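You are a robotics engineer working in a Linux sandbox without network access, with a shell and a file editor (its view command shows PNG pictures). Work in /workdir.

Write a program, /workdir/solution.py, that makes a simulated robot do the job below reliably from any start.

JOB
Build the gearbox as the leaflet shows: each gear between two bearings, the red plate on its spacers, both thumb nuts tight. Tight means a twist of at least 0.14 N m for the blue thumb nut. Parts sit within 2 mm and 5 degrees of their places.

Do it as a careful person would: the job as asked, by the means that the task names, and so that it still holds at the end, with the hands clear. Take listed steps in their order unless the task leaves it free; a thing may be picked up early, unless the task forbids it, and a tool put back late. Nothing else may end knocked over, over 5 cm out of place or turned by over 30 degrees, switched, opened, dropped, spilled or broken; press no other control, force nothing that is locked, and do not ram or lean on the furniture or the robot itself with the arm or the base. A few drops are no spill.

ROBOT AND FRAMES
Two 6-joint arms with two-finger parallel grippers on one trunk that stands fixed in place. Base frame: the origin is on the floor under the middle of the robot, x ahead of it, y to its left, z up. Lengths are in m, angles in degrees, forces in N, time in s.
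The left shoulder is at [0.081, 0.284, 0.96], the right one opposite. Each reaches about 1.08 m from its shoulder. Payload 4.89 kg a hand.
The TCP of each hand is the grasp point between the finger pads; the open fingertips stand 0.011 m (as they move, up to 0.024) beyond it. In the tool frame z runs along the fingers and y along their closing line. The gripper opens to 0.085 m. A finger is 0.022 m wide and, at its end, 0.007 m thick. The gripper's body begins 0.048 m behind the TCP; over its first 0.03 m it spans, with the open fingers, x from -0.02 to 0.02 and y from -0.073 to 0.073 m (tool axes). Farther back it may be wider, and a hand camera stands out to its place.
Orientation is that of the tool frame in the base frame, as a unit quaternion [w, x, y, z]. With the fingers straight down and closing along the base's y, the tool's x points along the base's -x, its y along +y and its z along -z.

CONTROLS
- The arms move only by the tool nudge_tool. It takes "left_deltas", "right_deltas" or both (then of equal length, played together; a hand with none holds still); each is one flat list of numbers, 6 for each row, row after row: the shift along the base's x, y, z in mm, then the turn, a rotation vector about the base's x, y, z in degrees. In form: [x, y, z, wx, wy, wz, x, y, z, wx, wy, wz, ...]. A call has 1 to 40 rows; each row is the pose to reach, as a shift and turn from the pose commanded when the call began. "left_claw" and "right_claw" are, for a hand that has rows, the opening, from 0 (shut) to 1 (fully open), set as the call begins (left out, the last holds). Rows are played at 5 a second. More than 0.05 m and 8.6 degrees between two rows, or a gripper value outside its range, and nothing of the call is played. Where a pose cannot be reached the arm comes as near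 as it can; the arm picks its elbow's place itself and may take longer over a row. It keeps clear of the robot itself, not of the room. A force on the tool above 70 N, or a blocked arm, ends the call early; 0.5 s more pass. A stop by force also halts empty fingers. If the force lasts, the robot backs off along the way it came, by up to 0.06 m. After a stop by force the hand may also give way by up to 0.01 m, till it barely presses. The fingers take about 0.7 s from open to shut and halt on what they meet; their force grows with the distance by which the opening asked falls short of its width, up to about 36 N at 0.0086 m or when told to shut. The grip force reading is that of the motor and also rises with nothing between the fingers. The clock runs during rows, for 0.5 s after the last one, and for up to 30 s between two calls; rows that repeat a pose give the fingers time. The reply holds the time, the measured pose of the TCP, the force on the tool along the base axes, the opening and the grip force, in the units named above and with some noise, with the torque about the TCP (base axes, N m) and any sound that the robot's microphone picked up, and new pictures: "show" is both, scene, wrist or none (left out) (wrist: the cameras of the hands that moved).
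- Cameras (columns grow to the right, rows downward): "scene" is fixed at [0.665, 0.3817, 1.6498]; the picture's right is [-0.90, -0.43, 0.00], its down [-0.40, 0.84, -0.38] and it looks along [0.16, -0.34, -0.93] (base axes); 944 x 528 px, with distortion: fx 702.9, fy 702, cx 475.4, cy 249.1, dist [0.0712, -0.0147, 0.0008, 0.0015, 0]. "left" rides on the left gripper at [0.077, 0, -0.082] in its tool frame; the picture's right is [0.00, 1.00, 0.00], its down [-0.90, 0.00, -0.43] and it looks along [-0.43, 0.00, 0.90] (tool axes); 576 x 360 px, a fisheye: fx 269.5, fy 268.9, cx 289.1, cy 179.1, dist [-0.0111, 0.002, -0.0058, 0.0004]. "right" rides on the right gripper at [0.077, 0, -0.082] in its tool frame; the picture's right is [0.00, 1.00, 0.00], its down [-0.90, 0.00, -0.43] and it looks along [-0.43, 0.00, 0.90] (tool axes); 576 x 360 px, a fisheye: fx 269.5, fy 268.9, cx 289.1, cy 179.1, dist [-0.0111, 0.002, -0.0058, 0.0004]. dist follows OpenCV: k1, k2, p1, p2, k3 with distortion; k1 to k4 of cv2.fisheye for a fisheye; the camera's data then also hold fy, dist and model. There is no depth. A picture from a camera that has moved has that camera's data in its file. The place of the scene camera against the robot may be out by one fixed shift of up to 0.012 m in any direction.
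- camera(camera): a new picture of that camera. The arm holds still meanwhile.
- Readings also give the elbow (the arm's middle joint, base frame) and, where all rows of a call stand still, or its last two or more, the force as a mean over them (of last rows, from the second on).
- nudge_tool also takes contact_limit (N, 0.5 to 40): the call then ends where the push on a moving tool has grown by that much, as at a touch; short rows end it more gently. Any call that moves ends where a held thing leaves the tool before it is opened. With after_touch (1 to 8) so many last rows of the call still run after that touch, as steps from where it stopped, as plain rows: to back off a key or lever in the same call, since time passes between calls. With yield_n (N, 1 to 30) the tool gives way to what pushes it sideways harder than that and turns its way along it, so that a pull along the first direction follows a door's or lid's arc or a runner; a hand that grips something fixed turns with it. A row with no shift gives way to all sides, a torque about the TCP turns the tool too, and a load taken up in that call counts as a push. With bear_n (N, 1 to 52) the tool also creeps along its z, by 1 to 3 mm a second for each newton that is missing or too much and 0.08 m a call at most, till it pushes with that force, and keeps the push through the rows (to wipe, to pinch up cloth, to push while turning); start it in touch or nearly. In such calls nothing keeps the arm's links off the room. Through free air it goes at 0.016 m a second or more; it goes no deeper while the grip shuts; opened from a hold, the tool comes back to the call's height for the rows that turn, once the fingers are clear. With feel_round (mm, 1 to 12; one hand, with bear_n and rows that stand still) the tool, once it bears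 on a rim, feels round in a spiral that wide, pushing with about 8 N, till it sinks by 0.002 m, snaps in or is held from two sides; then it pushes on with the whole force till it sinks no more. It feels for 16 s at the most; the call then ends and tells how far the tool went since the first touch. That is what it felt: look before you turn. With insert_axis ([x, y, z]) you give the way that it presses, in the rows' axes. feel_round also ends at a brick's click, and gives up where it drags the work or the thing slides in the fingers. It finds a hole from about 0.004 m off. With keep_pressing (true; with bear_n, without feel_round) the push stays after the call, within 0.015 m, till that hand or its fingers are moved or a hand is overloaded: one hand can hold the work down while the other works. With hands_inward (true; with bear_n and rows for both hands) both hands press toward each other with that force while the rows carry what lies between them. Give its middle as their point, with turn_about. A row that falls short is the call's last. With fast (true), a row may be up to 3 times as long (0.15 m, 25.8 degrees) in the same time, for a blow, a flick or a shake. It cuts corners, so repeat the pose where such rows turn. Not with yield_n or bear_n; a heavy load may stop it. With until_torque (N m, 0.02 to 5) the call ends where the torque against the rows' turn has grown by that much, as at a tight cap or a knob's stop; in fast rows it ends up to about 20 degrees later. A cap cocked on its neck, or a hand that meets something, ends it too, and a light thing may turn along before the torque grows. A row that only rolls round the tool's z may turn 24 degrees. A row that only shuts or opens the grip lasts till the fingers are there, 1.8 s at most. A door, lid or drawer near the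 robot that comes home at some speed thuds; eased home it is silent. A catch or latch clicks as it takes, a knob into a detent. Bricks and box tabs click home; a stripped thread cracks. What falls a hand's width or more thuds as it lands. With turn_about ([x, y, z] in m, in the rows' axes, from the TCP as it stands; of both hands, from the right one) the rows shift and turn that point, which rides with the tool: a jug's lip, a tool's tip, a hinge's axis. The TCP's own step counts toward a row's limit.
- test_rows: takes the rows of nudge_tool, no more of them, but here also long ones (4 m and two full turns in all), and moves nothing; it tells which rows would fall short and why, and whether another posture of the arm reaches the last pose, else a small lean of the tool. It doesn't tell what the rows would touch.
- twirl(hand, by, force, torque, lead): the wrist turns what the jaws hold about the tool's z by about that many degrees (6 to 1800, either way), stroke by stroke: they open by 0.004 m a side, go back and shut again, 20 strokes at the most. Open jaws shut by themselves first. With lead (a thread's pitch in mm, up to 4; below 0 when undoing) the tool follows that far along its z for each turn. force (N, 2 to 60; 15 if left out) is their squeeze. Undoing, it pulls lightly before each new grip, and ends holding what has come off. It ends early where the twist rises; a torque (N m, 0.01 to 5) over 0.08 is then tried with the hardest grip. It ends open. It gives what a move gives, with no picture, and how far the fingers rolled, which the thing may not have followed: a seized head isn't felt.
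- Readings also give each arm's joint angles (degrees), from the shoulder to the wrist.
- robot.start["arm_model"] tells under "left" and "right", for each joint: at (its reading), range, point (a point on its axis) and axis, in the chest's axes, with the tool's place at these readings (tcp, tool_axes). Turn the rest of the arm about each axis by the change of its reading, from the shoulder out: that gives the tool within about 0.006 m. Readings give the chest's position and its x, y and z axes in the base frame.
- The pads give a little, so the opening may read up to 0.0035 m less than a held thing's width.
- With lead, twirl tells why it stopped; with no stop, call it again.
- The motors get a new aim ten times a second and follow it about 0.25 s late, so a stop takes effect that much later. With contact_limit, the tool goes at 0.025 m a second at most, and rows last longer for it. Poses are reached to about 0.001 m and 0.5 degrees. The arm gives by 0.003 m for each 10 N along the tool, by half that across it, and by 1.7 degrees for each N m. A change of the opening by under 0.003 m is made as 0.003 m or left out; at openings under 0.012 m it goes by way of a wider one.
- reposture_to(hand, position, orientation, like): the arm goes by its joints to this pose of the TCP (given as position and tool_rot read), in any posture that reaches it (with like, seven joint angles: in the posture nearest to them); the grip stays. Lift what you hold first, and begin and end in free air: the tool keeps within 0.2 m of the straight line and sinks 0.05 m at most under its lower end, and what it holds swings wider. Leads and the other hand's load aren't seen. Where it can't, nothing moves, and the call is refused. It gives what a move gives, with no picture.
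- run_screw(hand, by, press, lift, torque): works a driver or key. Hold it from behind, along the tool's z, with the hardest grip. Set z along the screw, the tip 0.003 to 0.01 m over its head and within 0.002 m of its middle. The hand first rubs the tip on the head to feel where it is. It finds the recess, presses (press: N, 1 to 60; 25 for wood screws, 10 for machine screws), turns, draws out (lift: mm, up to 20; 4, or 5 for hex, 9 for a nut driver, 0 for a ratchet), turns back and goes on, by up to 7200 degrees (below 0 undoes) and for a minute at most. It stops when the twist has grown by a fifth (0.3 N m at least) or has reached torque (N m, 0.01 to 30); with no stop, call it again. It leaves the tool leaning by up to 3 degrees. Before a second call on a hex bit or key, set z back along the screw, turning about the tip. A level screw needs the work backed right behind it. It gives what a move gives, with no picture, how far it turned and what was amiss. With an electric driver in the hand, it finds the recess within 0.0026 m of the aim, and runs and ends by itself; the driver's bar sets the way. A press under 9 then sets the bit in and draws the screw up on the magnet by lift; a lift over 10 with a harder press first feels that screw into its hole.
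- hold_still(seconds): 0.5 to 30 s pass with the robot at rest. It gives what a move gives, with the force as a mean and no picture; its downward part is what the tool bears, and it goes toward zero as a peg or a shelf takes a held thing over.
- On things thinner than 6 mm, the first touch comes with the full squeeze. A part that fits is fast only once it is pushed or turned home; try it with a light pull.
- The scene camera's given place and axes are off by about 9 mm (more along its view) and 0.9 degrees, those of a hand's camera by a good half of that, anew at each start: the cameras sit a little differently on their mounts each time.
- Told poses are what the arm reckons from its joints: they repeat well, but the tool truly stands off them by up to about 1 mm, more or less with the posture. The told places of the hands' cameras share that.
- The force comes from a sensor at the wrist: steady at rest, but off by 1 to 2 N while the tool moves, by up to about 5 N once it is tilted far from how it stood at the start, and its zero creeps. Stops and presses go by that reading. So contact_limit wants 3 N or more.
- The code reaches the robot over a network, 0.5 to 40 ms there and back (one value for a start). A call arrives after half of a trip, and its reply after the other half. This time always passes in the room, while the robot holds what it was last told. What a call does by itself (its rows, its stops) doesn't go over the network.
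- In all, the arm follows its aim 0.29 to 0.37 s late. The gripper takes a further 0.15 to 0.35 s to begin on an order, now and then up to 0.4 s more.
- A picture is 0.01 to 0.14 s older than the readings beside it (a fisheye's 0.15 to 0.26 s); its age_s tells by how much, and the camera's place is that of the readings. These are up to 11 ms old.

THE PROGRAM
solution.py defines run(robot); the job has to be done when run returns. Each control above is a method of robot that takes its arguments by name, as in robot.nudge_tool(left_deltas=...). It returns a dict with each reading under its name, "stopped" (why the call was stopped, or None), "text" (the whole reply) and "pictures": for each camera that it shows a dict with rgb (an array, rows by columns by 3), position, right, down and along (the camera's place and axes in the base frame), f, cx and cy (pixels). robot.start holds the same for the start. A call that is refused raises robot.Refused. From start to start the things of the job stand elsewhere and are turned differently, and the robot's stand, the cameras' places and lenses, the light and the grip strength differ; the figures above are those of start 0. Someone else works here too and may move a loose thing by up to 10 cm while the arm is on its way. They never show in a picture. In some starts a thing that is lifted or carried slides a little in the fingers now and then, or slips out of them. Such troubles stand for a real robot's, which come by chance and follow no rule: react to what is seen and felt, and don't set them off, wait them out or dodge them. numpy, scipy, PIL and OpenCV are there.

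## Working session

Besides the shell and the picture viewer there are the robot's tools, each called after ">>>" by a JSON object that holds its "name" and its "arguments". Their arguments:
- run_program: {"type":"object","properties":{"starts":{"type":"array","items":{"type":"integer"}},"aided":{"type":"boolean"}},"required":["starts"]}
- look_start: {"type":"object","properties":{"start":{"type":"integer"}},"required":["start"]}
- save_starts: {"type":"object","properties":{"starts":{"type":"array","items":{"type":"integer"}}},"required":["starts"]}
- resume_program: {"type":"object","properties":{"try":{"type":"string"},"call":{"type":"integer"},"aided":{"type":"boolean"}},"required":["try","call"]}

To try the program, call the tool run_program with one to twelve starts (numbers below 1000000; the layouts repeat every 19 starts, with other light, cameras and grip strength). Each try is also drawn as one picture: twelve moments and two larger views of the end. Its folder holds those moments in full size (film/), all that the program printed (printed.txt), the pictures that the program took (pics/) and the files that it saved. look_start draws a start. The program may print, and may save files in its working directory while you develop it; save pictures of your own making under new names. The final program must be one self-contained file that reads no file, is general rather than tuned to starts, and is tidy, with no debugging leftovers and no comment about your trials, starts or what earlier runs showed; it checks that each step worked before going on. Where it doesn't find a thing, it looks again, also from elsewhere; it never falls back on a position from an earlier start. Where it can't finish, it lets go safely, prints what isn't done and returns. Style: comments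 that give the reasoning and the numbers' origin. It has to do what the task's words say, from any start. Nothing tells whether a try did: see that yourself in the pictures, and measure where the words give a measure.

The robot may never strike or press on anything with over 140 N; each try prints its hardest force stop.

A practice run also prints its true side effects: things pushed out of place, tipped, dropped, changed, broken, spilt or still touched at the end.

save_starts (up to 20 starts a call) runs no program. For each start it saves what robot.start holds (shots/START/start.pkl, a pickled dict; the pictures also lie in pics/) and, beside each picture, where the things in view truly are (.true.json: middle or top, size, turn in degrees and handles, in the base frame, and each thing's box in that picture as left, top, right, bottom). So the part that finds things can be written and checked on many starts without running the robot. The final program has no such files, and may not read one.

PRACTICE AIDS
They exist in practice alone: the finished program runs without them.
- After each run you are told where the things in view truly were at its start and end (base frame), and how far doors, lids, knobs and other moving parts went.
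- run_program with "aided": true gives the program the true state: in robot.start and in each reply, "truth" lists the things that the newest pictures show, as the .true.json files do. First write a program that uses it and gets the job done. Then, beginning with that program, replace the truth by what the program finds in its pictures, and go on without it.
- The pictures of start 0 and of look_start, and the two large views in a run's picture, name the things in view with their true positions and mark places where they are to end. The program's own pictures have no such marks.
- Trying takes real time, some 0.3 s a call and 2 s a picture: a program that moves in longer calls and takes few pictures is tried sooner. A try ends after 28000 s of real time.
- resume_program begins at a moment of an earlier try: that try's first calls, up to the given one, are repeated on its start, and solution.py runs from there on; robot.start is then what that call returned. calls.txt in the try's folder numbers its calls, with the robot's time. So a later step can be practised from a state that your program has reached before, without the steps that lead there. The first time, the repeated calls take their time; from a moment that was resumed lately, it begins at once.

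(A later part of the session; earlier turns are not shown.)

```bash
cd /workdir; cat src/20_kit.py
```

```text
# ---------------------------------------------------------------- the kit (sizes measured on its parts)

def column(x, y, radius, bottom, top):
    """Corners of an upright prism around a circle (mm)."""
    ring = radius * heading(np.arange(16) * np.pi / 8) + [x, y, 0]
    return MM * np.vstack([ring + bottom * UP, ring + top * UP])


class Flat:
    """A plate-like thing.  Its frame lies in the middle of its top face, y along its length.
    wall: the height of the side under its first outline, where that has the top's colour."""

    def __init__(self, name, edges, blocks=(), radius=None, usual=None, wall=0.0):
        self.name, self.rows, self.blocks = name, np.vstack(edges), blocks
        self.radius, self.usual = radius, usual  # as for Round
        self.walls = wall * (np.arange(len(self.rows)) < len(edges[0]))

    def edges(self, eye):
        """Where a wall faces the eye, its foot is the edge that shows."""
        rows = self.rows.copy()
        rows[:, 2] -= self.walls * (np.sum(rows[:, OUTWARD] * (eye - rows[:, POINT]), 1) > 0)
        return rows


class Round:
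    """A turned part.  Its frame lies in the middle of its body, z along its axis.  Sizes in mm.

    body: radius and half height of the cylinder that is gripped.
    stub: radius, bottom and top of a shaft or collar.
    rims: silhouettes of cylinders as they show in a cue: radius, bottom, top, cue, weight.
    rings: circles on the upper end: radius, height, cue, weight.
    under: those on the lower end, if the part has a right way up.
    usual: what match() gives for a clear sight of it.
    """

    def __init__(self, name, body, rims, rings, usual, stub=None, under=None):
        self.name, self.usual, self.either_way = name, usual, under is None
        self.radius, self.half = mm(*body)
        cylinders = [(body[0], -body[1], body[1])] + [stub] * bool(stub)
        self.cylinders = MM * np.array(cylinders)
        self.blocks = [column(0, 0, *cylinder) for cylinder in cylinders]
        self.rims = [(mm(r, bottom, top), circle(np.zeros(3), r * MM, cue, weight))
                     for r, bottom, top, cue, weight in rims]
        self.ends = [[circle(h * MM * UP, r * MM, cue, weight) for r, h, cue, weight in end]
                     for end in (rings, under or [(r, -h, *rest) for r, h, *rest in rings])]

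    def edges(self, eye):
        aside, bearing = np.hypot(*eye[:2]), np.arctan2(eye[1], eye[0])
        slant = np.arctan2(aside, abs(eye[2]))
        rows = list(self.ends[int(eye[2] < 0)]) if slant < 70 * DEG else []
        for (radius, bottom, top), ring in self.rims:
            # A face's edge is silhouette where just one of face and wall is seen.
            rim = [ring[(ring[:, OUTWARD] @ eye > radius) != (face * (eye[2] - z) > 0)] + z * np.eye(11)[2]
                   for face, z in ((1, top), (-1, bottom))]
            count = int((top - bottom) * np.sin(slant) / (2.5 * MM))
            if aside > radius and count:
                heights = bottom + (np.arange(count) + 0.5) / count * (top - bottom)
                rim += [outline(radius * out + np.outer(heights, UP), UP, out, *ring[0, CUE:])
                        for out in heading(bearing + np.arccos(radius / aside) * np.array([-1, 1]))]
            rim = np.vstack(rim)
            if radius < self.radius - 2 * MM:  # a collar or shaft shows only beside the body
                level = (eye[2] - np.sign(top) * self.half) / (eye[2] - rim[:, 2:3] + 1e-9)
                rim = rim[np.linalg.norm((eye + level * (rim[:, POINT] - eye))[:, :2], axis=1) > self.radius]
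            rows.append(rim)
        return np.vstack(rows)

    def rest_height(self, axis=UP):
        """Height of its frame over a level surface that the part touches."""
        return (self.cylinders[:, :1] * np.hypot(axis[0], axis[1]) - self.cylinders[:, 1:] * axis[2]).max()


class Thing:
    """One of a kind, and where it is.  belief: how credible the find is, on the scale of quality()."""

    def __init__(self, kind, centre, frame):
        self.kind, self.centre, self.frame, self.belief = kind, centre, frame, 1.0

    def point(self, local):
        return self.centre + local @ self.frame.T

    def is_over(self, other, middle, half):
        """Whether its centre is over a rectangle that is given in the other's frame."""
        return bool(np.all(np.abs((self.centre - other.point(middle)) @ other.frame)[:2] < half))

    def blocks(self):
        return [self.point(block) for block in self.kind.blocks]

    def floor(self):
        """The point under a round part's middle, as low as its lowest point."""
        return self.centre - self.kind.rest_height(self.frame[:, 2]) * UP

    def squared(self):
        """The same, turned to stand or lie level, whichever is nearer."""
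        swing = swing_to(self.frame[:, 2])
        excess = wrap(4 * np.linalg.norm(swing)) / 4
        return Thing(self.kind, self.centre, turn(-excess * unit(swing)) @ self.frame)

    def quality(self, views):
        """How well the views bear it out: 1 is usual, and an outline put anywhere gets up to a half."""
        return match(views, self.kind, self.centre, self.frame) / self.kind.usual

    def is_like(self, other):
        return self.kind is other.kind and np.linalg.norm(self.centre - other.centre) < self.kind.radius


def shaft_ends(radius, cue, weight):
    return [(radius, 9, 16, cue, weight), (radius, -16, -9, cue, weight)]


SMALL_BEARING = Round("small bearing", (11, 4), [(11, -4, 4, ANY, 0.3)],
                      [(8.9, 4, WARM, 1), (5.8, 4, WARM, -1)], 0.72)
LARGE_BEARING = Round("large bearing", (14, 4), [(14, -4, 4, ANY, 0.3)],
                      [(11.9, 4, WARM, -1), (7.8, 4, WARM, 1)], 0.75)
SMALL_GEAR = Round("small gear", (13.5, 6), [(14.2, -6, 6, WARM, -1), *shaft_ends(4, BUSY, -0.4)],
                   [(1.8, 16, LIGHT, 0.6), (5.8, 6.5, WARM, 1)], 0.72, stub=(4, -16, 16))
# The medium gear has the board's colour, and shows by its teeth.
MEDIUM_GEAR = Round("medium gear", (18.5, 6),
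                    [(21.2, -6, 6, BUSY, -1), (19.3, -6, 6, ANY, 1), *shaft_ends(4, BUSY, -1)],
                    [(1.8, 16, LIGHT, 1.5), (6, 6, LIGHT, 1), (6.3, 6, BUSY, -1), (17, 6, BUSY, 1),
                     (18.7, 6, ANY, 1)], 0.39, stub=(4, -16, 16))
# The large gear is dark, but a lamp's sheen can make it brighter than the board.
LARGE_GEAR = Round("large gear", (26.5, 6),
                   [(27.4, -6, 6, LIGHT, 0.5), (27.4, -6, 6, ANY, 0.5), *shaft_ends(5.6, ANY, 1)],
                   [(2.9, 16, LIGHT, 1), (5.9, 16, LIGHT, -1)], 0.63, stub=(6, -16, 16))
SPACER = Round("spacer", (7, 14), [(6.7, -14, 14, LIGHT, 1)], [(3.1, 14, LIGHT, 0.7)], 0.74)
NUT = Round("thumb nut", (11, 5), [(10.9, -5, 5, LIGHT, 0.6), (10.6, -5, 5, WARM, 0.6), (6.2, -9, -5, WARM, 1.5)],
            [(3, 5, LIGHT, 1)], 0.75, stub=(6.2, -9, 5), under=[(3, -9, ANY, 1), (6.2, -9, ANY, 0.4)])

SHAFTS = {"large": -32.5, "medium": 12.9, "small": 45.75}  # mm along the base plate
POSTS, POST_HEIGHT = (-76, 76), 49
POCKETS = [(y, 14 if size == "large" else 11) for size, y in SHAFTS.items()]  # place, radius

BOARD_TOP, BOARD_THICKNESS = 0.748, 8 * MM  # the height is a first guess; a touch measures it
BOARD = Flat("board", [rectangle(mm(150, 280), 5 * MM, WARM, step=0.012)],
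             [box((-150, 150), (-280, 280), (-8, 0))])
# Built into the board: rails under the red plate, stands for the gears, pegs for the spacers.
FIXTURES = Flat("fixtures", [BOARD.rows],
                [box((-115, -55), (y - 4, y + 4), (0, 8)) for y in (-62, 62)]
                + [column(85, y, r, 0, 10) for y, r in ((-170, 10), (155, 8), (225, 8))]
                + [column(-75, y, 2.5, 0, 14) for y in (-160, -220)])
TITLE = mm(-138, 195, 0), mm(14, 78)  # printed on it: middle and half size


def wedge(half_width):
    """Steps that cover a card which stands on the y axis and leans back at 65 degrees."""
    return [box((h / 2.15, 280), (-half_width, half_width), [h + 4]) for h in range(0, 280, 4)]


def card_edge(start, end, outward):
    """An edge of white card against the table's wood, in both cues that show it."""
    points = np.linspace(mm(*start), mm(*end), int(np.linalg.norm(np.subtract(end, start)) / 10))
    along = unit(points[-1] - points[0])
    return np.vstack([outline(points, along, outward, WARM), outline(points, along, outward, LIGHT, -1)])


# The leaflet is an A3 card.  Its frame lies in the middle of its foot, on the table.
LEAFLET_FOOT = Flat("leaflet", [card_edge((0, -205, 0), (0, 205, 0), (-1, 0, 0))])
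LEAFLET = Flat("leaflet", [LEAFLET_FOOT.rows, *[card_edge((2, 210 * side, 4), (65, 210 * side, 140), (0, side, 0))
                                                for side in (-1, 1)]], wedge(215), usual=0.45)
# Until it has been seen, it might stand anywhere behind the board.
UNSEEN_LEAFLET = Flat("leaflet", [LEAFLET.rows], wedge(900))

BASE_THICKNESS = 8 * MM
SCREW_SPOTS = MM * grid((-24, 24), (-66, 66), [0.5])
SCREW = Flat("screw", [circle(np.zeros(3), 2.6 * MM, LIGHT)])
SCREWS = [circle(spot, 2.6 * MM, LIGHT) for spot in SCREW_SPOTS]
BASE = Flat("base plate",
            [rectangle(mm(33, 88), 12 * MM, ANY), *SCREWS,
             *[circle(mm(0, y, 3), (r + 3) * MM, ANY) for y, r in POCKETS]],
            [box((-33, 33), (-88, 88), (-8, 0)), *[column(0, y, r + 4, 0, 3.5) for y, r in POCKETS],
             *[column(0, y, 3.5, 0, POST_HEIGHT) for y in POSTS]])

# For aiming: only the screws and the long sides, which look the same from either end.
BASE_MARKS = Flat("base plate", [*SCREWS, BASE.rows[np.abs(BASE.rows[:, 0]) == 33 * MM][::3]], usual=0.6)

PLATE_TOP = 37  # over the base plate, when it lies on the spacers
PLATE = Flat("red plate",
             [rectangle(mm(22, 88), 12 * MM, RED, -1),
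              *[circle(mm(0, y, 0), (r - 2.3) * MM, RED) for y, r in POCKETS],
              *[circle(mm(0, y, 0), 3.6 * MM, RED) for y in POSTS]],
             [box((-22, 22), (-88, 88), (-9, 0))], radius=22 * MM, usual=0.7, wall=9 * MM)


# ---------------------------------------------------------------- what stands where

class Terrain:
    """A height map, one cell a millimetre, of the table and the things given."""

    ORIGIN, CELLS = np.array([0.35, -0.8]), (950, 1600)

    def __init__(self, board, things):
        # Hands travel above this height, 8 mm over a nut that sits loose on its post.
        self.floor = board.centre[2] + BASE_THICKNESS + (POST_HEIGHT + 16) * MM
        self.heights = np.full(self.CELLS, board.centre[2] - BOARD_THICKNESS, np.float32)
        # Keep out well behind and beside the board, where a wall or other things may stand.
        blocks = [board.point(box(xs, ys, [300])) for xs, ys in (
            ((360, 900), (-900, 900)), ((-200, 900), (500, 900)), ((-200, 900), (-500, -900)))]
        blocks += [block for thing in (board, *things) for block in thing.blocks()]
        for block in sorted(blocks, key=lambda b: b[:, 2].max()):
            cells = np.int32(np.round((block[:, :2] - self.ORIGIN) / MM))[:, ::-1].copy()
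            cv2.fillConvexPoly(self.heights, cv2.convexHull(cells), float(block[:, 2].max()))
        self.grown = {0: self.heights}

    def height(self, points, margin=0):
        """The highest top within margin (whole mm) of each point."""
        if margin not in self.grown:
            disc = cv2.getStructuringElement(cv2.MORPH_ELLIPSE, (2 * margin + 1,) * 2)
            self.grown[margin] = cv2.dilate(self.heights, disc)
        cells = np.int32((points[..., :2] - self.ORIGIN) / MM + 0.5).clip(0, np.array(self.CELLS) - 1)
        return self.grown[margin][cells[..., 0], cells[..., 1]]

    def gap(self, points, margin):
        """Least height of the points over the map, taken over the last but one axis."""
        return (points[..., 2] - self.height(points, margin)).min(-1)


# ---------------------------------------------------------------- finding parts

def leaning(tilt, count):
    """Frames whose axes lean by tilt degrees, towards so many sides."""
    return list(turn(tilt * DEG * heading(np.arange(count) * 2 * np.pi / count)))


# How a loose part may lie, in steps of about 15 degrees.
UPRIGHT, UPSIDE_DOWN, LYING = leaning(0, 1), leaning(180, 1), leaning(90, 24)
PROPPED = [frame for tilt, count in ((15, 6), (30, 12), (45, 17), (60, 20), (75, 23))
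           for frame in leaning(tilt, count)]


def nearest_views(views, point, count=4):
    return sorted((view for view in views if view.shows(point)),
                  key=lambda view: np.linalg.norm(view.eye - point))[:count]


def scan(views, kind, centre, frame, shifts):
    """A coarse match() for many shifts of one pose."""
    total, seen = np.zeros(len(shifts)), 5.0
    for view in views:
        probe = Probe(view, kind, centre, frame)
        moved = view.project(centre + shifts) - view.project(centre)
        total += probe.agreement(moved[:, None], soft=True).sum(1)
        seen += probe.seen
    return total / seen


def locate(views, kind, floor):
    """The round part that rests within about 12 mm of floor and best explains the views, and how
    well.  A less likely way to lie has to fit clearly better than a likelier one."""
    shifts = MM * grid(range(-12, 13, 2), range(-12, 13, 2), (-8, -4, 0, 4, 8))

    def best(frames, freedoms):
        tries = []
        for frame in frames:
            centre = floor + kind.rest_height(frame[:, 2]) * UP
            scores = scan(views, kind, centre, frame, shifts)
            tries.append((scores.max(), centre + shifts[scores.argmax()], frame))
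        tries.sort(key=lambda t: -t[0])
        parts = [Thing(kind, *refine(views, kind, centre, frame, freedoms)) for _, centre, frame in tries[:4]]
        return max(((part, part.quality(views)) for part in parts), key=lambda pair: pair[1])

    part, quality = best(UPRIGHT, FREE[:3])
    if not kind.either_way:
        others = [(UPSIDE_DOWN, FREE[:3]), (LYING, LEVEL), (PROPPED + [f @ DOWN for f in PROPPED], FREE)]
    else:
        others = [(LYING[:12], LEVEL), (UPRIGHT + PROPPED, FREE)] if quality < 0.9 else [(UPRIGHT, FREE)]
    for frames, freedoms in others:
        other, better = best(frames, freedoms)
        if better > quality + 0.08:
            part, quality = other, better
    return part, quality


def candidates(views, kind, frames, middles, ground):
    """Where, within 3 cm of the middles, the part most seems to rest in one of the frames, best
    first.  It rests on the ground, or at the middle's own height where that is greater."""
    tile = MM * grid(np.arange(-28.75, 30, 2.5), np.arange(-28.75, 30, 2.5), [0])
    spots, scores = [], []
    for middle in middles:
        points, near = middle + tile, nearest_views(views, middle)
        points[:, 2] = np.maximum(ground.height(points), middle[2])
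        spots.append(points)
        scores.append(np.max([scan(near, kind, middle + kind.rest_height(frame[:, 2]) * UP, frame, points - middle)
                              for frame in frames], 0))
    spots, scores = np.vstack(spots), np.concatenate(scores)
    while scores.max() > 0:
        spot = spots[scores.argmax()]
        yield spot
        scores[np.linalg.norm((spots - spot)[:, :2], axis=1) < kind.radius + 6 * MM] = 0


def locate_held(view, part):
    """The part in the fingers, given how it was gripped.  Between the pads it can only slide in
    their plane and swing about the closing line; a slide along the line of sight does not show."""
    closing = view.frame[:, 1]
    across = unit(np.cross(closing, part.centre - view.eye))
    freedoms = np.array([[*across, 0, 0, 0], [0, 0, 0, *closing]])
    shifts = np.outer(np.arange(-12, 12.5, 0.5) * MM, across)
    tries = []
    for swing in np.arange(-45, 46, 5) * DEG:
        frame = turn(swing * closing) @ part.frame
        scores = scan([view], part.kind, part.centre, frame, shifts)
        tries.append((scores.max(), part.centre + shifts[scores.argmax()], frame))
    tries.sort(key=lambda t: -t[0])
    first, *others = [Thing(part.kind, *refine([view], part.kind, centre, frame, freedoms))
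                      for _, centre, frame in [(0, part.centre, part.frame), *tries[:3]]]
    best = max(others, key=lambda thing: thing.quality([view]))
    return best if best.quality([view]) > first.quality([view]) + 0.15 else first
```

```bash
cd /workdir; cat src/30_arm.py src/40_plan.py
```

```text
# ---------------------------------------------------------------- one arm

TOUCH = 6.0  # N: well over the 2 N that the wrist's sensor is off by while it moves


def width_of(hold):
    """How far apart the pads are on a part, given in the tool frame: across it or on its ends."""
    return 2 * (hold.kind.half if abs(hold.frame[1, 2]) > 0.9 else hold.kind.radius)


class Arm:
    """Moves one hand to absolute poses, knows what it can reach and takes its pictures."""

    def __init__(self, robot, name):
        self.robot, self.name = robot, name
        self.side = 1 if name == "left" else -1
        self.offset = np.zeros(3)  # added to its readings, so that both arms agree on places
        self.held = None  # the part in the fingers, as a Thing in the tool frame
        self._measure_links(robot.start)
        self._read(robot.start)
        # The camera in the tool frame: as told for now, calibrated later.
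        told = robot.start["pictures"][name]
        axes = self.frame.T @ np.array([told["right"], told["down"], told["along"]]).T
        self.camera_axes = Rotation.from_matrix(axes).as_matrix()
        self.camera_at = self.frame.T @ (np.array(told["position"]) - self.place)

    def _measure_links(self, start):
        model = start["arm_model"][self.name]
        point, axis = np.array(model["point"]), np.array(model["axis"])
        across = axis[1]

        def flat(v):
            return np.linalg.norm(v - (v @ across) * across)

        self.shoulder = point[0] + start["chest position"]
        self.stretch = flat(point[3] - point[1]) + flat(point[4] - point[3])
        self.sidestep = (point[5] - point[0]) @ across
        self.wrist_link = abs((point[6] - point[5]) @ axis[5])
        self.hand_length = abs((np.array(model["tcp"]) - point[5]) @ axis[6])

    def _read(self, reply):
        w, x, y, z = reply[self.name + "_tool_rot"]
        self.place = reply[self.name + "_position"] + self.offset
        self.frame = Rotation.from_quat([x, y, z, w]).as_matrix()
        self.opening, self.squeeze = reply[self.name + "_finger_gap"], reply[self.name + "_grip_force"]
        self.reply = reply

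    def _call(self, control, **options):
        """Use one of the robot's controls.  Returns why it stopped early, or None."""
        try:
            self._read(control(**options))
        except self.robot.Refused as why:
            raise Trouble(f"a call for the {self.name} arm was refused: {why}") from why
        return self.reply["stopped"]

    def posture(self, place, frame):
        """Shoulder pan, wrist roll, spare reach and the wrist's joints for (stacks of) poses."""
        along = frame[..., 2]
        outer = place - self.hand_length * along
        rel = outer - self.shoulder
        pan = (np.arctan2(rel[..., 1], rel[..., 0])
               - np.arcsin(self.sidestep / np.hypot(rel[..., 0], rel[..., 1])))
        across = heading(pan + np.pi / 2)
        link = unit(np.cross(along, across))
        inner = outer - self.wrist_link * link
        forearm = inner - self.sidestep * across
        spare = self.stretch - np.linalg.norm(forearm - self.shoulder, axis=-1)
        spare = np.where(np.abs(np.sum(along * across, -1)) < 0.94, spare, -1.0)  # wrist singularity
        roll = np.arctan2(np.sum(frame[..., 1] * link, -1), -np.sum(frame[..., 0] * link, -1))
        return pan, -roll, spare, np.stack([outer, inner, forearm], -2)

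    def spare_reach(self, place, frame):
        """How far the elbow is from straight (m); negative too beyond the roll joint's range."""
        _, roll, spare, _ = self.posture(place, frame)
        return np.where(np.abs(roll) < 165 * DEG, spare, -1.0)

    def clearance(self, terrain, place, frame):
        """Height over the terrain of the hand's body and of the wrist, whose joints are 65 mm round."""
        wrist = self.posture(place, frame)[3]
        return np.minimum(terrain.gap(carried(HAND, place, frame), 12), terrain.gap(wrist, 12) - 0.065)

    def _unwound(self, place, frame):
        """Yaw and swing, with the yaw counted the way that the roll joint has to go."""
        pan, roll, _, _ = self.posture(place, frame)
        yaw, swing = yaw_and_swing(frame)
        return pan + roll + wrap(yaw - pan - roll), swing

    def leg(self, start, end, step):
        """Poses from start to end, eased at both ends and within a row's limits."""
        (yaw0, swing0), (yaw1, swing1) = self._unwound(*start), self._unwound(*end)
        angle = np.linalg.norm(swing1 - swing0) + abs(yaw1 - yaw0)
        count = int(max(1, np.ceil(np.linalg.norm(end[0] - start[0]) / step - 1e-6),
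                        np.ceil(angle / (8.3 * DEG))))
        speeds = np.r_[0.5, np.ones(count - 1), 0.5] if count > 2 and step > 0.01 else np.ones(count)
        return [(start[0] + s * (end[0] - start[0]),
                 tool_frame(yaw0 + s * (yaw1 - yaw0), swing0 + s * (swing1 - swing0)))
                for s in np.cumsum(speeds) / speeds.sum()]

    def move(self, *stops, step=0.045, settle=0, opening=None, show="none", **options):
        """Go through (place, frame) stops in straight legs, in as few calls as the limits allow.
        Rows count from the measured pose, so each move makes up for what the last one missed."""
        poses, last = [], (self.place, self.frame)
        for stop in stops:
            poses += [last] * bool(poses) + self.leg(last, stop, step)
            last = stop
        poses += [last] * settle
        claw = {} if opening is None else {self.name + "_claw": float(min(opening / FULL_OPENING, 1))}
        while poses:
            rows = [np.r_[(p - self.place) / MM, turn_between(self.frame, f) / DEG] for p, f in poses[:40]]
            rows = list(itertools.takewhile(lambda row: np.linalg.norm(row[3:]) < 168, rows))
            poses = poses[len(rows):]
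            if self._call(self.robot.nudge_tool, show="none" if poses else show, **claw, **options,
                          **{self.name + "_deltas": np.ravel(rows).tolist()}):
                break
        return self.reply["stopped"]

    def go(self, *stops, **options):
        """As move, where nothing should be met."""
        stopped = self.move(*stops, **options)
        if stopped:
            raise Trouble(f"the {self.name} arm was stopped: {stopped}")

    def ease(self, place, frame):
        """Go among the parts, slowly enough to give up at a light touch."""
        if (self.move((place, frame), step=5 * MM, settle=1, contact_limit=TOUCH)
                or np.linalg.norm(self.place - place) > 2.5 * MM):
            raise Trouble(f"the {self.name} hand did not get there: {self.reply['stopped'] or 'it met something'}")

    def feel(self, place, frame):
        """Go down until something is touched, and tell how far above place that was.
        The contact limit acts only when the aim is some 5 mm past the touch, a firm push.
        Near place the aim stays shallower, and a touch shows as the hand falling short of it."""
        for depth in mm(2.5, 5, 7.5):
            stopped = self.move((place - depth * UP, frame), step=MM, contact_limit=TOUCH)
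            rise = (self.place - place)[2]
            if stopped:
                break
            if rise + depth > 1.2 * MM:  # in free air poses are reached to about 1 mm
                self.go((self.place + (rise + depth) * UP, self.frame))  # takes the push off
                break
        return rise

    def grip(self, opening):
        self.go((self.place, self.frame), opening=opening, settle=1)

    def grips(self, hold):
        """Whether the shut fingers have the width of that hold, which reads up to 3.5 mm too small."""
        return -4.5 * MM < self.opening - width_of(hold) < 2 * MM

    def look(self, *stops, **options):
        """Go there and take a picture; two still rows let it catch up with the readings."""
        self.go(*stops, settle=2, show="wrist", **options)
        return View(self.reply["pictures"][self.name], self)

    def screw(self, turns, pitch, **options):
        """Turn what is between the fingers, a turn to a call at most.
        Tells whether it ended because the torque asked for was reached."""
        calls, place, frame = int(np.ceil(abs(turns))), self.place, self.frame
        for _ in range(calls):
            stopped = self._call(self.robot.twirl, hand=self.name, by=float(360 * turns / calls),
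                                 lead=float(np.sign(turns) * pitch / MM), **options)
            if "torque" in (stopped or ""):
                return True
            # The hand wanders by half a millimetre in a turn, and would take the work along.
            self.go((np.r_[place[:2], self.place[2]], frame))
        return False

    def correct(self, by):
        self.offset, self.place = self.offset + by, self.place + by

    def in_hand(self):
        """The held part in the base frame."""
        return Thing(self.held.kind, self.place + self.frame @ self.held.centre, self.frame @ self.held.frame)

    def lifted(self, place, frame, floor):
        """The same pose, raised until the hand and what it holds are above floor."""
        points = np.vstack([HAND, *finger_blocks(0.02), *finger_blocks(FULL_OPENING),
                            *(self.held.blocks() if self.held else [])])
        return place + max(0.0, floor - carried(points, place, frame)[:, 2].min()) * UP, frame

    def route(self, terrain, place, frame):
        """Stops that lead up over the parts, across, and to just above the pose.  If the straight way
        swings the hand into something or out of reach, it goes higher or nearer the body."""
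        floor = terrain.floor
        start, end = self.lifted(self.place, self.frame, floor), self.lifted(place, frame, floor)
        for rise, back in (0, 0), (0.03, 0), (0.03, 0.04), (0.06, 0.06), (0.1, 0.1):
            vias = [(p + rise * UP - back * unit(p - self.shoulder), f) for p, f in (start, end)]
            poses = self.leg(*vias, 0.02)
            places, frames = np.array([p for p, _ in poses]), np.array([f for _, f in poses])
            if (all(self.lifted(p, f, floor - 5 * MM)[0][2] == p[2] for p, f in poses)
                    and self.posture(places, frames)[2].min() > 0
                    and self.clearance(terrain, places, frames).min() > 0):
                break
        stops, last = [], (self.place, self.frame)
        for stop in start, *vias, end:
            if np.linalg.norm(stop[0] - last[0]) > MM or not np.allclose(stop[1], last[1]):
                stops.append(stop)
                last = stop
        return stops[:-1] + [end]

    def viewpoint(self, terrain, target, yaws, distance=0.17, slant=25 * DEG, tilt=0.0):
        """A pose from which the camera sees target, at the first of the yaws that serves.
        The fingers lean away from the shoulder as far as the reach demands."""
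        ray = np.array([-np.sin(slant), 0, np.cos(slant)])
        outward = np.cross(heading(self.posture(target, DOWN)[0]), UP)
        for more, yaw in itertools.product(np.arange(0, 50, 5) * DEG, yaws):
            frame = tool_frame(yaw, outward * (tilt + more))
            place, _ = self.lifted(target - frame @ (self.camera_at + distance * ray), frame, terrain.floor)
            if self.spare_reach(place, frame) > 0.01 and self.clearance(terrain, place, frame) > 0:
                return place, frame
        return None


def calibrate(arm, views, guess, felt):
    """Find how the camera really sits on the hand, from the base plate's four screws as seen from
    several sides.  guess is within 3 cm of the plate; felt tells that its height is exact."""
    yaw, sightings = yaw_of(guess.frame), []
    for view in views:
        base, _ = find_flat(view, BASE, guess.centre, (0.03, 0.03), yaw + np.arange(-3, 4) * DEG,
                            MM, rises=mm(-16, -8, 0, 8, 16), freedoms=FREE)
        for spot in SCREW_SPOTS:
            pose = refine([view], SCREW, base.point(spot), base.frame, SLIDING)
            if match([view], SCREW, *pose) > 0.25:
                sightings.append((view, spot, view.project(pose[0])))
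    told_at, told_axes = arm.camera_at, arm.camera_axes

    def base_for(x):
        """x holds the camera's shift and turn, then the plate's shift and yaw, in mm and degrees."""
        return Thing(BASE, guess.centre + x[6:9] * MM, turn((yaw + x[9] * DEG) * UP))

    def misses(x):
        """Pixel errors; then the told mount, trusted to about 5 mm and half a degree."""
        arm.camera_at, arm.camera_axes = told_at + x[:3] * MM, told_axes @ turn(x[3:6] * DEG)
        errors = [view.project(base_for(x).point(spot)) - pixel for view, spot, pixel in sightings]
        return np.r_[np.ravel(errors), x[:3] / 30, x[3:6] / 3, x[8] * 5 * felt]

    x = least_squares(misses, np.zeros(10), loss="soft_l1", f_scale=0.4).x
    errors = np.linalg.norm(misses(x)[:2 * len(sightings)].reshape(-1, 2), axis=1)
    if np.sum(errors < 1.2) < 3 * len(views):  # a good fit leaves 0.3 pixels; a post may hide one screw
        arm.camera_at, arm.camera_axes = told_at, told_axes
        raise Trouble("the base plate's screws were not seen well enough")
    return base_for(x)


# ---------------------------------------------------------------- choosing a grip

# A step of the leaflet.  y and z: where the part's frame ends, in mm on the base plate.
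# engage: how many mm above that it first meets what it goes onto.
# slack: within so many mm of home it is past all that it can land on, and may be let go.
# grips, best first: a point so many mm up from the fingertips goes so many mm over that frame.
Step = collections.namedtuple("Step", "kind y z engage slack grips")

BEARINGS = {"large": LARGE_BEARING, "medium": SMALL_BEARING, "small": SMALL_BEARING}
# The medium gear goes in first: it has a neighbour on either side, 0.4 and 0.9 mm away.
GEARS = {"medium": MEDIUM_GEAR, "small": SMALL_GEAR, "large": LARGE_GEAR}
STEPS = (
    # The pocket's rim reaches to a lower bearing's middle.  The fingertips go just past that, or
    # their rounded ends might ride up over it; they land on the rim, and it drops the last 1 mm.
    [Step(kind, SHAFTS[size], 4, 4, 2.7, ((3, 2.5),)) for size, kind in BEARINGS.items()]
    + [Step(kind, SHAFTS[size], 17, 12, 3, ((6, 0.5), (4, 2), (0, 1))) for size, kind in GEARS.items()]
    + [Step(kind, SHAFTS[size], 30, 7, 3, ((4, 2.5), (2, 2.3))) for size, kind in BEARINGS.items()]
    + [Step(SPACER, y, 14, POST_HEIGHT, 35, ((8, 4), (4, 6), (-0.5, 1))) for y in POSTS]
    + [Step(PLATE, 0, PLATE_TOP, POST_HEIGHT - 28, 2.5, ((5, -4), (4, -2.5)))]
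    # A nut drops 6 mm down the post before it meets the thread, and then takes six turns.
    + [Step(NUT, y, POST_HEIGHT + 3, 6, 3, ((6, 1.5), (3, 1.5), (0, 1))) for y in POSTS])

# A pose of the tool at a part.  early: how far above it the fingertips may land on something.
Stance = collections.namedtuple("Stance", "cost hold place frame opening early")
# Two stances with one hold.  final: the goal is the part's place in the gearbox, not a halt on the way.
Plan = collections.namedtuple("Plan", "cost arm pick put goal final")
NOWHERE = Stance(np.inf, None, None, DOWN, None, None)
SPOT = Round("spot", (0, 0), [], [], None)  # to hold it is to put the shut fingertips on it


@functools.lru_cache(maxsize=None)
def finger_points(width, opening):
    """The space that the fingers sweep between these openings: pads closely, linkage coarsely."""
    wide, shut = finger_blocks(opening), finger_blocks(width)
    return np.vstack([spread(block, 4 * MM) for block in (*wide[:4], *shut[:2])]
                     + [spread(block, 9 * MM) for block in wide[4:]])


def hold_for(kind, lean, bite, at, aside=0, spin=0):
    """A part in the tool frame, aside mm off the pads' middle.  With a positive lean (degrees) the
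    camera's side of the hand is raised."""
    frame = (turn(spin * DEG * UP) @ DOWN @ turn([0, lean * DEG, 0])).T
    return Thing(kind, tip_reach(2 * kind.radius) * UP + mm(aside, 0, -bite) - at * MM * frame[:, 2], frame)


def firm_holds(step):
    """Holds that are fit for putting the part in, with their costs.  Leaning the hand about its
    closing line gains reach and lets it set a lying part upright."""
    return [(abs(lean) / 8 + rank, hold_for(step.kind, lean, *grip, spin=spin))
            for lean in range(-30, 91, 5) for rank, grip in enumerate(step.grips)
            for spin in ((-90, 90) if step.kind is PLATE else (0,))]


def awkward_holds(step):
    """Holds that only serve to fetch a part out of a corner or to turn it over: from any side, near
    an end of it, with a corner of the pads, or on both its ends if no shaft stands out."""
    kind = step.kind
    if kind is PLATE:
        return [(cost + abs(y) / 20, Thing(PLATE, hold.point(mm(0, y, 0)), hold.frame))
                for cost, hold in firm_holds(step) if cost < 5 for y in range(-75, 76, 15)]
    end, holds = kind.half / MM - 1.5, []
    for bite, aside in itertools.product((5.5, 3.5), (0, 5, -5, 8.5, -8.5)):
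        cost = abs(aside) / 4 + (bite < 5)
        holds += [(cost + (at != 0), hold_for(kind, lean, bite, at, aside)) for at in (0, end, -end)
                  for lean in (range(-90, 91, 15) if kind.either_way else range(-165, 181, 15))]
        if len(kind.cylinders) == 1:
            centre = tip_reach(2 * kind.half) * UP + mm(aside, 0, -bite)
            holds.append((cost, Thing(kind, centre, turn([np.pi / 2, 0, 0]))))
    return holds


def best_stance(arm, terrain, hold, thing, spares, earlies=(0.0,), square=False):
    """The roomiest tool pose that has the held part where thing is.  A round part may be turned
    about its axis.  spares: how much wider than it the fingers open."""
    frames = thing.frame[None]
    if isinstance(hold.kind, Round):
        axis = thing.frame[:, 2]
        level = np.arctan2(axis[1], axis[0])  # start from a turn with a level closing line
        frames = (turn(np.arccos(np.clip(axis[2], -1, 1)) * heading(level + np.pi / 2))
                  @ turn(np.outer(level + np.arange(0, 360, 10) * DEG, UP)))
        if hold.kind.either_way:
            frames = np.vstack([frames, frames @ DOWN])
    tools = frames @ hold.frame.T
    places = thing.centre - tools @ hold.centre
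    lift = terrain.floor - np.vstack(thing.blocks())[:, 2].min()
    spare = np.minimum(arm.spare_reach(places, tools), arm.spare_reach(places + lift * UP, tools))
    usable = (spare > 4 * MM) & (tools[:, 2, 2] < -0.25)
    places, tools, spare = places[usable], tools[usable], spare[usable]
    # A bent elbow, little roll and a level closing line are better; so is closing across the
    # base plate, where its ends and screws are in sight.
    costs = (0.7 * (spare < 0.015) + 0.15 * np.abs(arm.posture(places, tools)[1])
             + 4 * np.abs(tools[:, 2, 1]) + square * 2 * np.abs(tools[:, :, 1] @ thing.frame[:, 1]))
    costs[arm.clearance(terrain, places, tools) < 5 * MM] = np.inf
    best, width = NOWHERE, width_of(hold)
    for (narrow, spare), early in itertools.product(enumerate(spares), earlies):
        points = carried(finger_points(width, width + spare), places + early * UP, tools)
        room = np.select([terrain.gap(points, margin) > 0.7 * MM for margin in (7, 4, 2)], [0, 1, 3], np.inf)
        total = costs + room + narrow + 0.5 * early / MM
        if len(total) and total.min() < best.cost:
            i = total.argmin()
            best = Stance(total[i], hold, places[i], tools[i], width + spare, early)
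    return best


def best_plan(arms, terrain, holds, part, goals, final):
    """The best way to take part to one of the goals with one of the holds.  If there is none,
    the plan's stances are NOWHERE, and it only names the arm that is nearer."""
    nearer = max(arms, key=lambda arm: arm.posture(part.centre, DOWN)[2])
    best, earlies = Plan(np.inf, nearer, NOWHERE, NOWHERE, None, False), mm(0, 1.5) if final else mm(0, 2, 5)
    for cost, hold in sorted(holds, key=lambda pair: pair[0]):
        for arm, cost in zip(arms, (cost, cost + 0.3)):  # changing arms takes time
            pick = best_stance(arm, terrain, hold, part, mm(12, 6, 3)) if cost < best.cost else NOWHERE
            for goal in goals if cost + pick.cost < best.cost else []:
                put = best_stance(arm, terrain, hold, goal, mm(7), earlies, final)
                if cost + pick.cost + put.cost < best.cost:
                    best = Plan(cost + pick.cost + put.cost, arm, pick, put, goal, final)
    return best


def free_spots(arms, terrain, board, count=3):
    """Bare places on the board with room for the fingers, within the reach of both arms if may be."""
    bare = np.abs(terrain.heights - board.centre[2]) < 0.5 * MM
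    room = cv2.distanceTransform(np.uint8(bare), cv2.DIST_L2, 3) * MM
    spots = board.point(MM * grid(range(-120, 121, 10), range(-250, 251, 10), [0]))
    cells = np.int32((spots[:, :2] - terrain.ORIGIN) / MM)
    reach = np.min([arm.posture(spots + 0.1 * UP, DOWN[None])[2] for arm in arms], 0)
    merit = np.minimum(room[cells[:, 0], cells[:, 1]], 0.045) + 0.3 * np.minimum(reach, 0.03)
    for _ in range(count):
        spot = spots[merit.argmax()]
        merit[np.linalg.norm(spots - spot, axis=1) < 0.06] = -np.inf
        yield spot
```

```bash
cd /workdir; sed -n 1,290p src/50_job.py
```

```text
# ---------------------------------------------------------------- the job

# The most distinct parts are looked for first; what they cover is then left out of the pictures.
SEARCH_ORDER = (SMALL_GEAR, LARGE_BEARING, NUT, SMALL_BEARING, LARGE_GEAR, SPACER, MEDIUM_GEAR)
# Where to try again, in mm along the tool's x and y, when a part lands on a rim.  The pads centre
# it along y, so x is the more doubtful; the chamfers take up about 1 mm.
PECKS = ((0, 0), (-1, 0), (1, 0), (0, 1), (0, -1), (-2, 0), (2, 0), (-1, 1), (-1, -1), (1, 1), (1, -1))
# Grip force (N) against the twist to tighten with (N m).  That is over the 0.14 asked for by
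# more than the sensor's error, under the 0.009 for each newton at which the fingers slip, and
# well under the 0.35 at which the whole loose gearbox turns along.
TWISTS = (20, 30), (0.17, 0.22)
PITCH, THREAD = 1 * MM, 6 * MM  # the posts' thread, and how far a nut runs down it
PATIENCE = 12  # tries at one step before giving up; three times as many troubles in the whole job


class Job:
    def __init__(self, robot):
        self.arms = [Arm(robot, "right"), Arm(robot, "left")]  # the one last used comes first
        self.board = self.base = self.first_base = self.leaflet = None
        self.loose = []  # parts that lie about, as last seen
        self.doubts = collections.deque(maxlen=3)  # the last finds that a look or a grip did not bear out
        self.placed, self.tightened = [], []  # steps
        self.surveys = self.troubles = 0
        self.underway = False  # a part has been picked up, and is not yet known to be anywhere

    # ------------------------------------------------------------ what is where

    def goal(self, step):
        return Thing(step.kind, self.base.point(mm(0, step.y, step.z)), self.base.frame)

    def built(self, but=None):
        return [self.goal(step) for step in self.placed if step is not but]

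    def ground(self):
        """What a loose part can rest on."""
        plates = [part for part in self.loose if part.kind is PLATE]
        return Terrain(self.board, [self.base, *self.built(), *plates])

    def terrain(self, but=None):
        """All that a hand has to keep clear of."""
        fixtures = Thing(FIXTURES, self.board.centre, self.board.frame)
        leaflet = self.leaflet or Thing(UNSEEN_LEAFLET, self.board.point(mm(165, 0, -8)), self.board.frame)
        return Terrain(self.board, [fixtures, leaflet, self.base, *self.built(),
                                    *(part for part in self.loose if part is not but)])

    # ------------------------------------------------------------ getting about

    def route(self, arm, place, frame):
        """Stops to above a pose.  The other arm first makes room."""
        if arm is not self.arms[0]:
            self.park(self.arms[0])
            self.arms.reverse()
        return arm.route(self.terrain(), place, frame)

    def park(self, arm):
        """Back over the table's edge on its own side, clear of the other arm's work."""
        place = np.array([0.52, 0.35 * arm.side, 1.03])
        arm.go(*(arm.route(self.terrain(), place, DOWN) if self.base else [(place, DOWN)]))

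    def view(self, arm, target, yaws, **options):
        """A picture of target from the first of the yaws that can be reached, in a list; or none."""
        pose = arm.viewpoint(self.terrain(), target, yaws, **options)
        opening = None if arm.held else FULL_OPENING
        return [arm.look(*self.route(arm, *pose), opening=opening)] if pose else []

    def side_view(self, arm, target, yaw, **options):
        """The same from a quarter turn round, whichever way the wrist has more room."""
        pan = arm.posture(target, DOWN)[0]
        yaws = sorted((yaw - np.pi / 2, yaw + np.pi / 2), key=lambda y: abs(wrap(y - pan)))
        return self.view(arm, target, yaws, **options)

    def lift(self, arm, **options):
        """Straight up to the height at which hands travel."""
        arm.go(arm.lifted(arm.place, arm.frame, Terrain(self.board, []).floor), **options)

    def release(self, arm, opening):
        arm.grip(opening)
        arm.held = None
        self.lift(arm)

    # ------------------------------------------------------------ getting ready

    def prepare(self):
        """Find the board and the base plate, and calibrate both hands on that."""
        self.park(self.arms[1])
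        arm = self.arms[0]
        for x, y in (0.72, -0.03), (0.70, -0.15), (0.66, 0.08):  # 0.35 m up, the camera sees it all
            view = arm.look((np.array([x, y, 1.02]), DOWN), opening=FULL_OPENING)
            self.board, _ = find_flat(view, BOARD, np.array([0.8, 0, BOARD_TOP]), (0.15, 0.25),
                                      np.arange(-30, 31, 1.5) * DEG, 3 * MM)
            self.base, score = find_flat(view, BASE, self.board.centre + BASE_THICKNESS * UP,
                                         (0.17, 0.25), np.arange(0, 360, 4) * DEG, 2 * MM)
            try:
                if score < 0.2:
                    raise Trouble("the base plate is not in sight")
                self.base = self.first_base = self.calibrate(arm)
                break
            except Trouble as trouble:
                print("looking again:", trouble)
        else:
            raise Trouble("the base plate was not found")
        self.board, _ = find_flat(view, BOARD, np.r_[self.board.centre[:2], self.base.centre[2] - BASE_THICKNESS],
                                  (0.05, 0.05), yaw_of(self.board.frame) + np.arange(-3, 4) * DEG, 3 * MM)
        other = self.arms[1]
        self.persist(lambda: other.correct(self.base.centre - self.calibrate(other).centre))

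    def calibrate(self, arm):
        """Calibrate the arm's camera.  Returns the base plate as that arm measures it."""
        target, quarter = self.base.centre, arm.side * np.pi / 2
        views = (self.view(arm, target, [-quarter], slant=20 * DEG)
                 + self.view(arm, target, [0.0], tilt=24 * DEG)
                 + self.view(arm, target, [quarter], slant=20 * DEG))
        told = arm.camera_at, arm.camera_axes
        base = calibrate(arm, views, self.base, felt=False)
        # Pictures leave the height a millimetre in doubt, so the shut fingers feel for it,
        # on a bare strip beside the pockets.
        frame = tool_frame(yaw_of(base.frame) % np.pi - np.pi / 2)
        spot = min((base.point(mm(x, y, 0)) for x in (-27, 27) for y in (-45, 45)),
                   key=lambda spot: np.linalg.norm(spot - arm.shoulder)) + tip_reach(0) * UP
        arm.go(*self.route(arm, spot, frame), opening=0)
        arm.ease(spot + 8 * MM * UP, frame)
        rise = arm.feel(spot, frame)
        self.lift(arm)
        if abs(rise) > 3.5 * MM:
            raise Trouble("the base plate was not felt where it was seen")
        arm.camera_at, arm.camera_axes = told
        return calibrate(arm, views, Thing(BASE, base.centre + rise * UP, base.frame), felt=True)

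    # ------------------------------------------------------------ looking

    def survey(self):
        """Photograph the board and its surroundings, each time from another side, and list the parts."""
        yaw = (0, 50, -50)[self.surveys % 3] * DEG
        self.surveys += 1
        views = []
        for arm in list(self.arms):
            for x, y in (-130, 80), (0, 80), (120, 80), (120, 240), (0, 240), (-130, 240):
                views += self.view(arm, self.board.point(mm(x, y * arm.side, 0)), [yaw, 0.0],
                                   distance=0.22, slant=12 * DEG)
        self.recognise(views)

    def recognise(self, views):
        """List the parts that are still to be built in."""
        wanted = collections.Counter(step.kind for step in STEPS if step not in self.placed)
        self.board = Thing(BOARD, *refine(views, BOARD, self.board.centre, self.board.frame, FLAT))
        self.leaflet = self.leaflet or self.find_leaflet(views)
        self.loose = []
        if wanted[PLATE]:
            finds = [find_flat(view, PLATE, self.board.centre + 17 * MM * UP, (0.2, 0.25),
                               np.arange(0, 360, 6) * DEG, 3 * MM)[0]
                     for view in nearest_views(views, self.board.centre)]
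            plate = max(finds, key=lambda find: match(views, PLATE, find.centre, find.frame))
            self.loose.append(Thing(PLATE, *refine(views, PLATE, plate.centre, plate.frame, LEVEL)))
        parts = [*self.built(), *self.loose]
        for kind in filter(wanted.get, SEARCH_ORDER):
            for view in views:
                view.erase(parts)
            parts = self.search(views, kind, wanted[kind])
            self.loose += parts

    def find_leaflet(self, views):
        """The leaflet behind the board, or None.  A dropped part may roll up to its foot."""
        around, finds = self.board.point(mm(235, 0, -8)), []
        for view in nearest_views(views, around):
            foot, _ = find_flat(view, LEAFLET_FOOT, around, (0.08, 0.16),
                                yaw_of(self.board.frame) + np.arange(-18, 19) * DEG, 3 * MM)
            pose = refine(views, LEAFLET, foot.centre, foot.frame, FLAT, (8, 8, 6, 4, 3, 2, 1.5, 1))
            finds.append(Thing(LEAFLET, *pose))
        return max((find for find in finds if find.quality(views) > 0.55),
                   key=lambda find: find.quality(views), default=None)

    def search(self, views, kind, count):
        """The likeliest parts of a kind, on the board or up to 14 cm off it."""
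        table = self.board.point(MM * grid(range(-210, 271, 60), range(-390, 391, 60), [-8]))
        # Dropped on the gearbox, it may be caught at any height and angle.
        stack = self.base.point(MM * grid((-30, 30), range(-90, 91, 60), range(-4, 41, 4)))
        bare, finds = Terrain(self.board, []), []
        printed = Terrain(self.board, [self.leaflet] if self.leaflet else [])  # it shows parts too
        for frames, middles, ground in ((UPRIGHT, table, self.ground()), (LYING[:12], table, self.ground()),
                                        (UPRIGHT + leaning(40, 8) + LYING[:12:2], stack, bare)):
            spots = (spot for spot in candidates(views, kind, frames, middles, ground)
                     if printed.height(spot) < self.board.centre[2] + MM)
            for spot in itertools.islice(spots, count + 2):
                part, quality = locate(nearest_views(views, spot), kind, spot)
                part.belief = quality - self.doubt(part)
                if quality > 0.4:
                    finds.append(part)
            best = []
            for part in sorted(finds, key=lambda part: -part.belief):
                if len(best) < count and not any(map(part.is_like, best)):
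                    best.append(part)
            if sum(part.belief > 0.75 for part in best) == count:
                break
        return best

    def doubt(self, part):
        """What speaks against a find: a let-down there before, the letters of the board's title,
        and a lying pose, whose straight outline fits many an edge."""
        return (0.25 * sum(map(part.is_like, self.doubts)) + 0.2 * part.is_over(self.board, *TITLE)
                + 0.1 * (tilt_of(part.frame) > 60 * DEG))

    def inspect(self, arm, part, yaw):
        """Measure a part from two sides, last from where it will be gripped."""
        views = self.side_view(arm, part.centre, yaw) + self.view(arm, part.centre, [yaw, 0.0])
        if not views:
            raise Trouble(f"the {part.kind.name} can't be looked at")
        if part.kind is PLATE:
            yaws = yaw_of(part.frame) + (np.arange(-6, 7, 2)[:, None] + [0, 180]).ravel() * DEG
            seen, _ = find_flat(views[-1], PLATE, part.centre, (0.02, 0.02), yaws, MM)
            seen = Thing(PLATE, *refine(views, PLATE, seen.centre, seen.frame, FREE))
            if tilt_of(seen.frame) < 2 * DEG:
                seen.frame = turn(yaw_of(seen.frame) * UP)
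        else:
            seen, _ = locate(views, part.kind, part.floor())
            # What it rests on tells its height better than the pictures do.
            hover = seen.floor()[2] - self.ground().height(seen.centre)
            if abs(hover) < 1.5 * MM:
                seen.centre[2] -= hover
        # A part that lies among others fits poorly, so in doubt the fingers decide.
        if seen.quality(views) < 0.48 or seen.quality(views[-1:]) < 0.3:
            self.doubts.append(part)
            raise Trouble(f"the {part.kind.name} is not where it was seen")
        return seen

    def track_base(self, arm, view):
        """The base plate lies loose, so it is measured anew before each part goes on: in this
        view, or else in one from higher up, where it is also searched for farther off."""
        covered = any(step.kind is PLATE for step in self.placed)
        marks, whole = (PLATE, PLATE) if covered else (BASE_MARKS, BASE)
        rise = covered * PLATE_TOP * MM * UP
        cover = [part for part in self.built() if part.kind is NUT or not covered]

        def fit(view, centre, frame):
            view = view.without(cover + ([arm.in_hand()] if arm.held else []))
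            seen = Thing(marks, *refine([view], marks, centre, frame, FLAT))
            return seen if seen.quality([view]) > 0.5 else None

        was = self.base.centre + rise, self.base.frame
        seen = fit(view, *was)
        for view in [] if seen else self.view(arm, was[0], [0.0], distance=0.24, slant=12 * DEG):
            yaws = yaw_of(self.base.frame) + np.arange(-40, 41, 2) * DEG
            rough, _ = find_flat(view, whole, was[0], (0.11, 0.11), yaws, 1.5 * MM)
            seen = fit(view, *was) or fit(view, rough.centre, rough.frame)
        if not seen:
            raise Trouble("the base plate is not seen")
        self.base = Thing(BASE, seen.centre - rise, seen.frame)

    def resight(self, arm, frame):
        """Track the base plate in a picture of its own, with the hand turned like frame."""
        for view in self.view(arm, self.base.centre + 20 * MM * UP, [yaw_and_swing(frame)[0], 0.0]):
            self.track_base(arm, view)

    def is_home(self, step):
        """Whether a part is in its place.  One view will do for a part that was felt to go home;
        a dropped one has to be seen from two sides, level and at its height."""
        if step.kind in (SPACER, NUT):
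            return self.is_on_post(step)
        arm, felt = self.arms[0], step in self.placed
        yaw, views = yaw_and_swing(arm.frame)[0], []
        for second in False, True:
            target = self.goal(step).centre
            more = self.side_view(arm, target, yaw) if second else self.view(arm, target, [yaw, 0.0])
            if more and felt:
                self.track_base(arm, more[0])
            goal, views = self.goal(step), views + more
            seen = Thing(step.kind, *refine(views, step.kind, goal.centre, goal.frame,
                                            FREE if len(views) > 1 else SLIDING))
            if ((felt or second) and seen.quality(views) > (0.45 if felt else 0.62)
                    and np.linalg.norm(seen.centre - goal.centre) < 2.5 * MM and tilt_of(seen.frame) < 8 * DEG):
                return True
        return False

    def is_on_post(self, step):
        """A spacer or nut is hard to see on its post, but plain to feel."""
        arm, stance = self.upright_stance(step)
        try:
            return self.reach_for(arm, stance)
        except Trouble:  # it lies beside the post
            return False
        finally:
            self.release(arm, stance.opening)

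    # ------------------------------------------------------------ handling

    def plan(self, step, part):
        """Straight to its place if one grip can do that.  Else to a free spot for a new grip:
        upright or, failing that, lying.  At worst the fingers disregard how it leans."""
        terrain, firm, awkward = self.terrain(but=part), firm_holds(step), awkward_holds(step)
        plan = best_plan(self.arms, terrain, firm, part, [self.goal(step)], True)
        for holds, thing in (firm, part), (awkward, part), (awkward, part.squared()):
```

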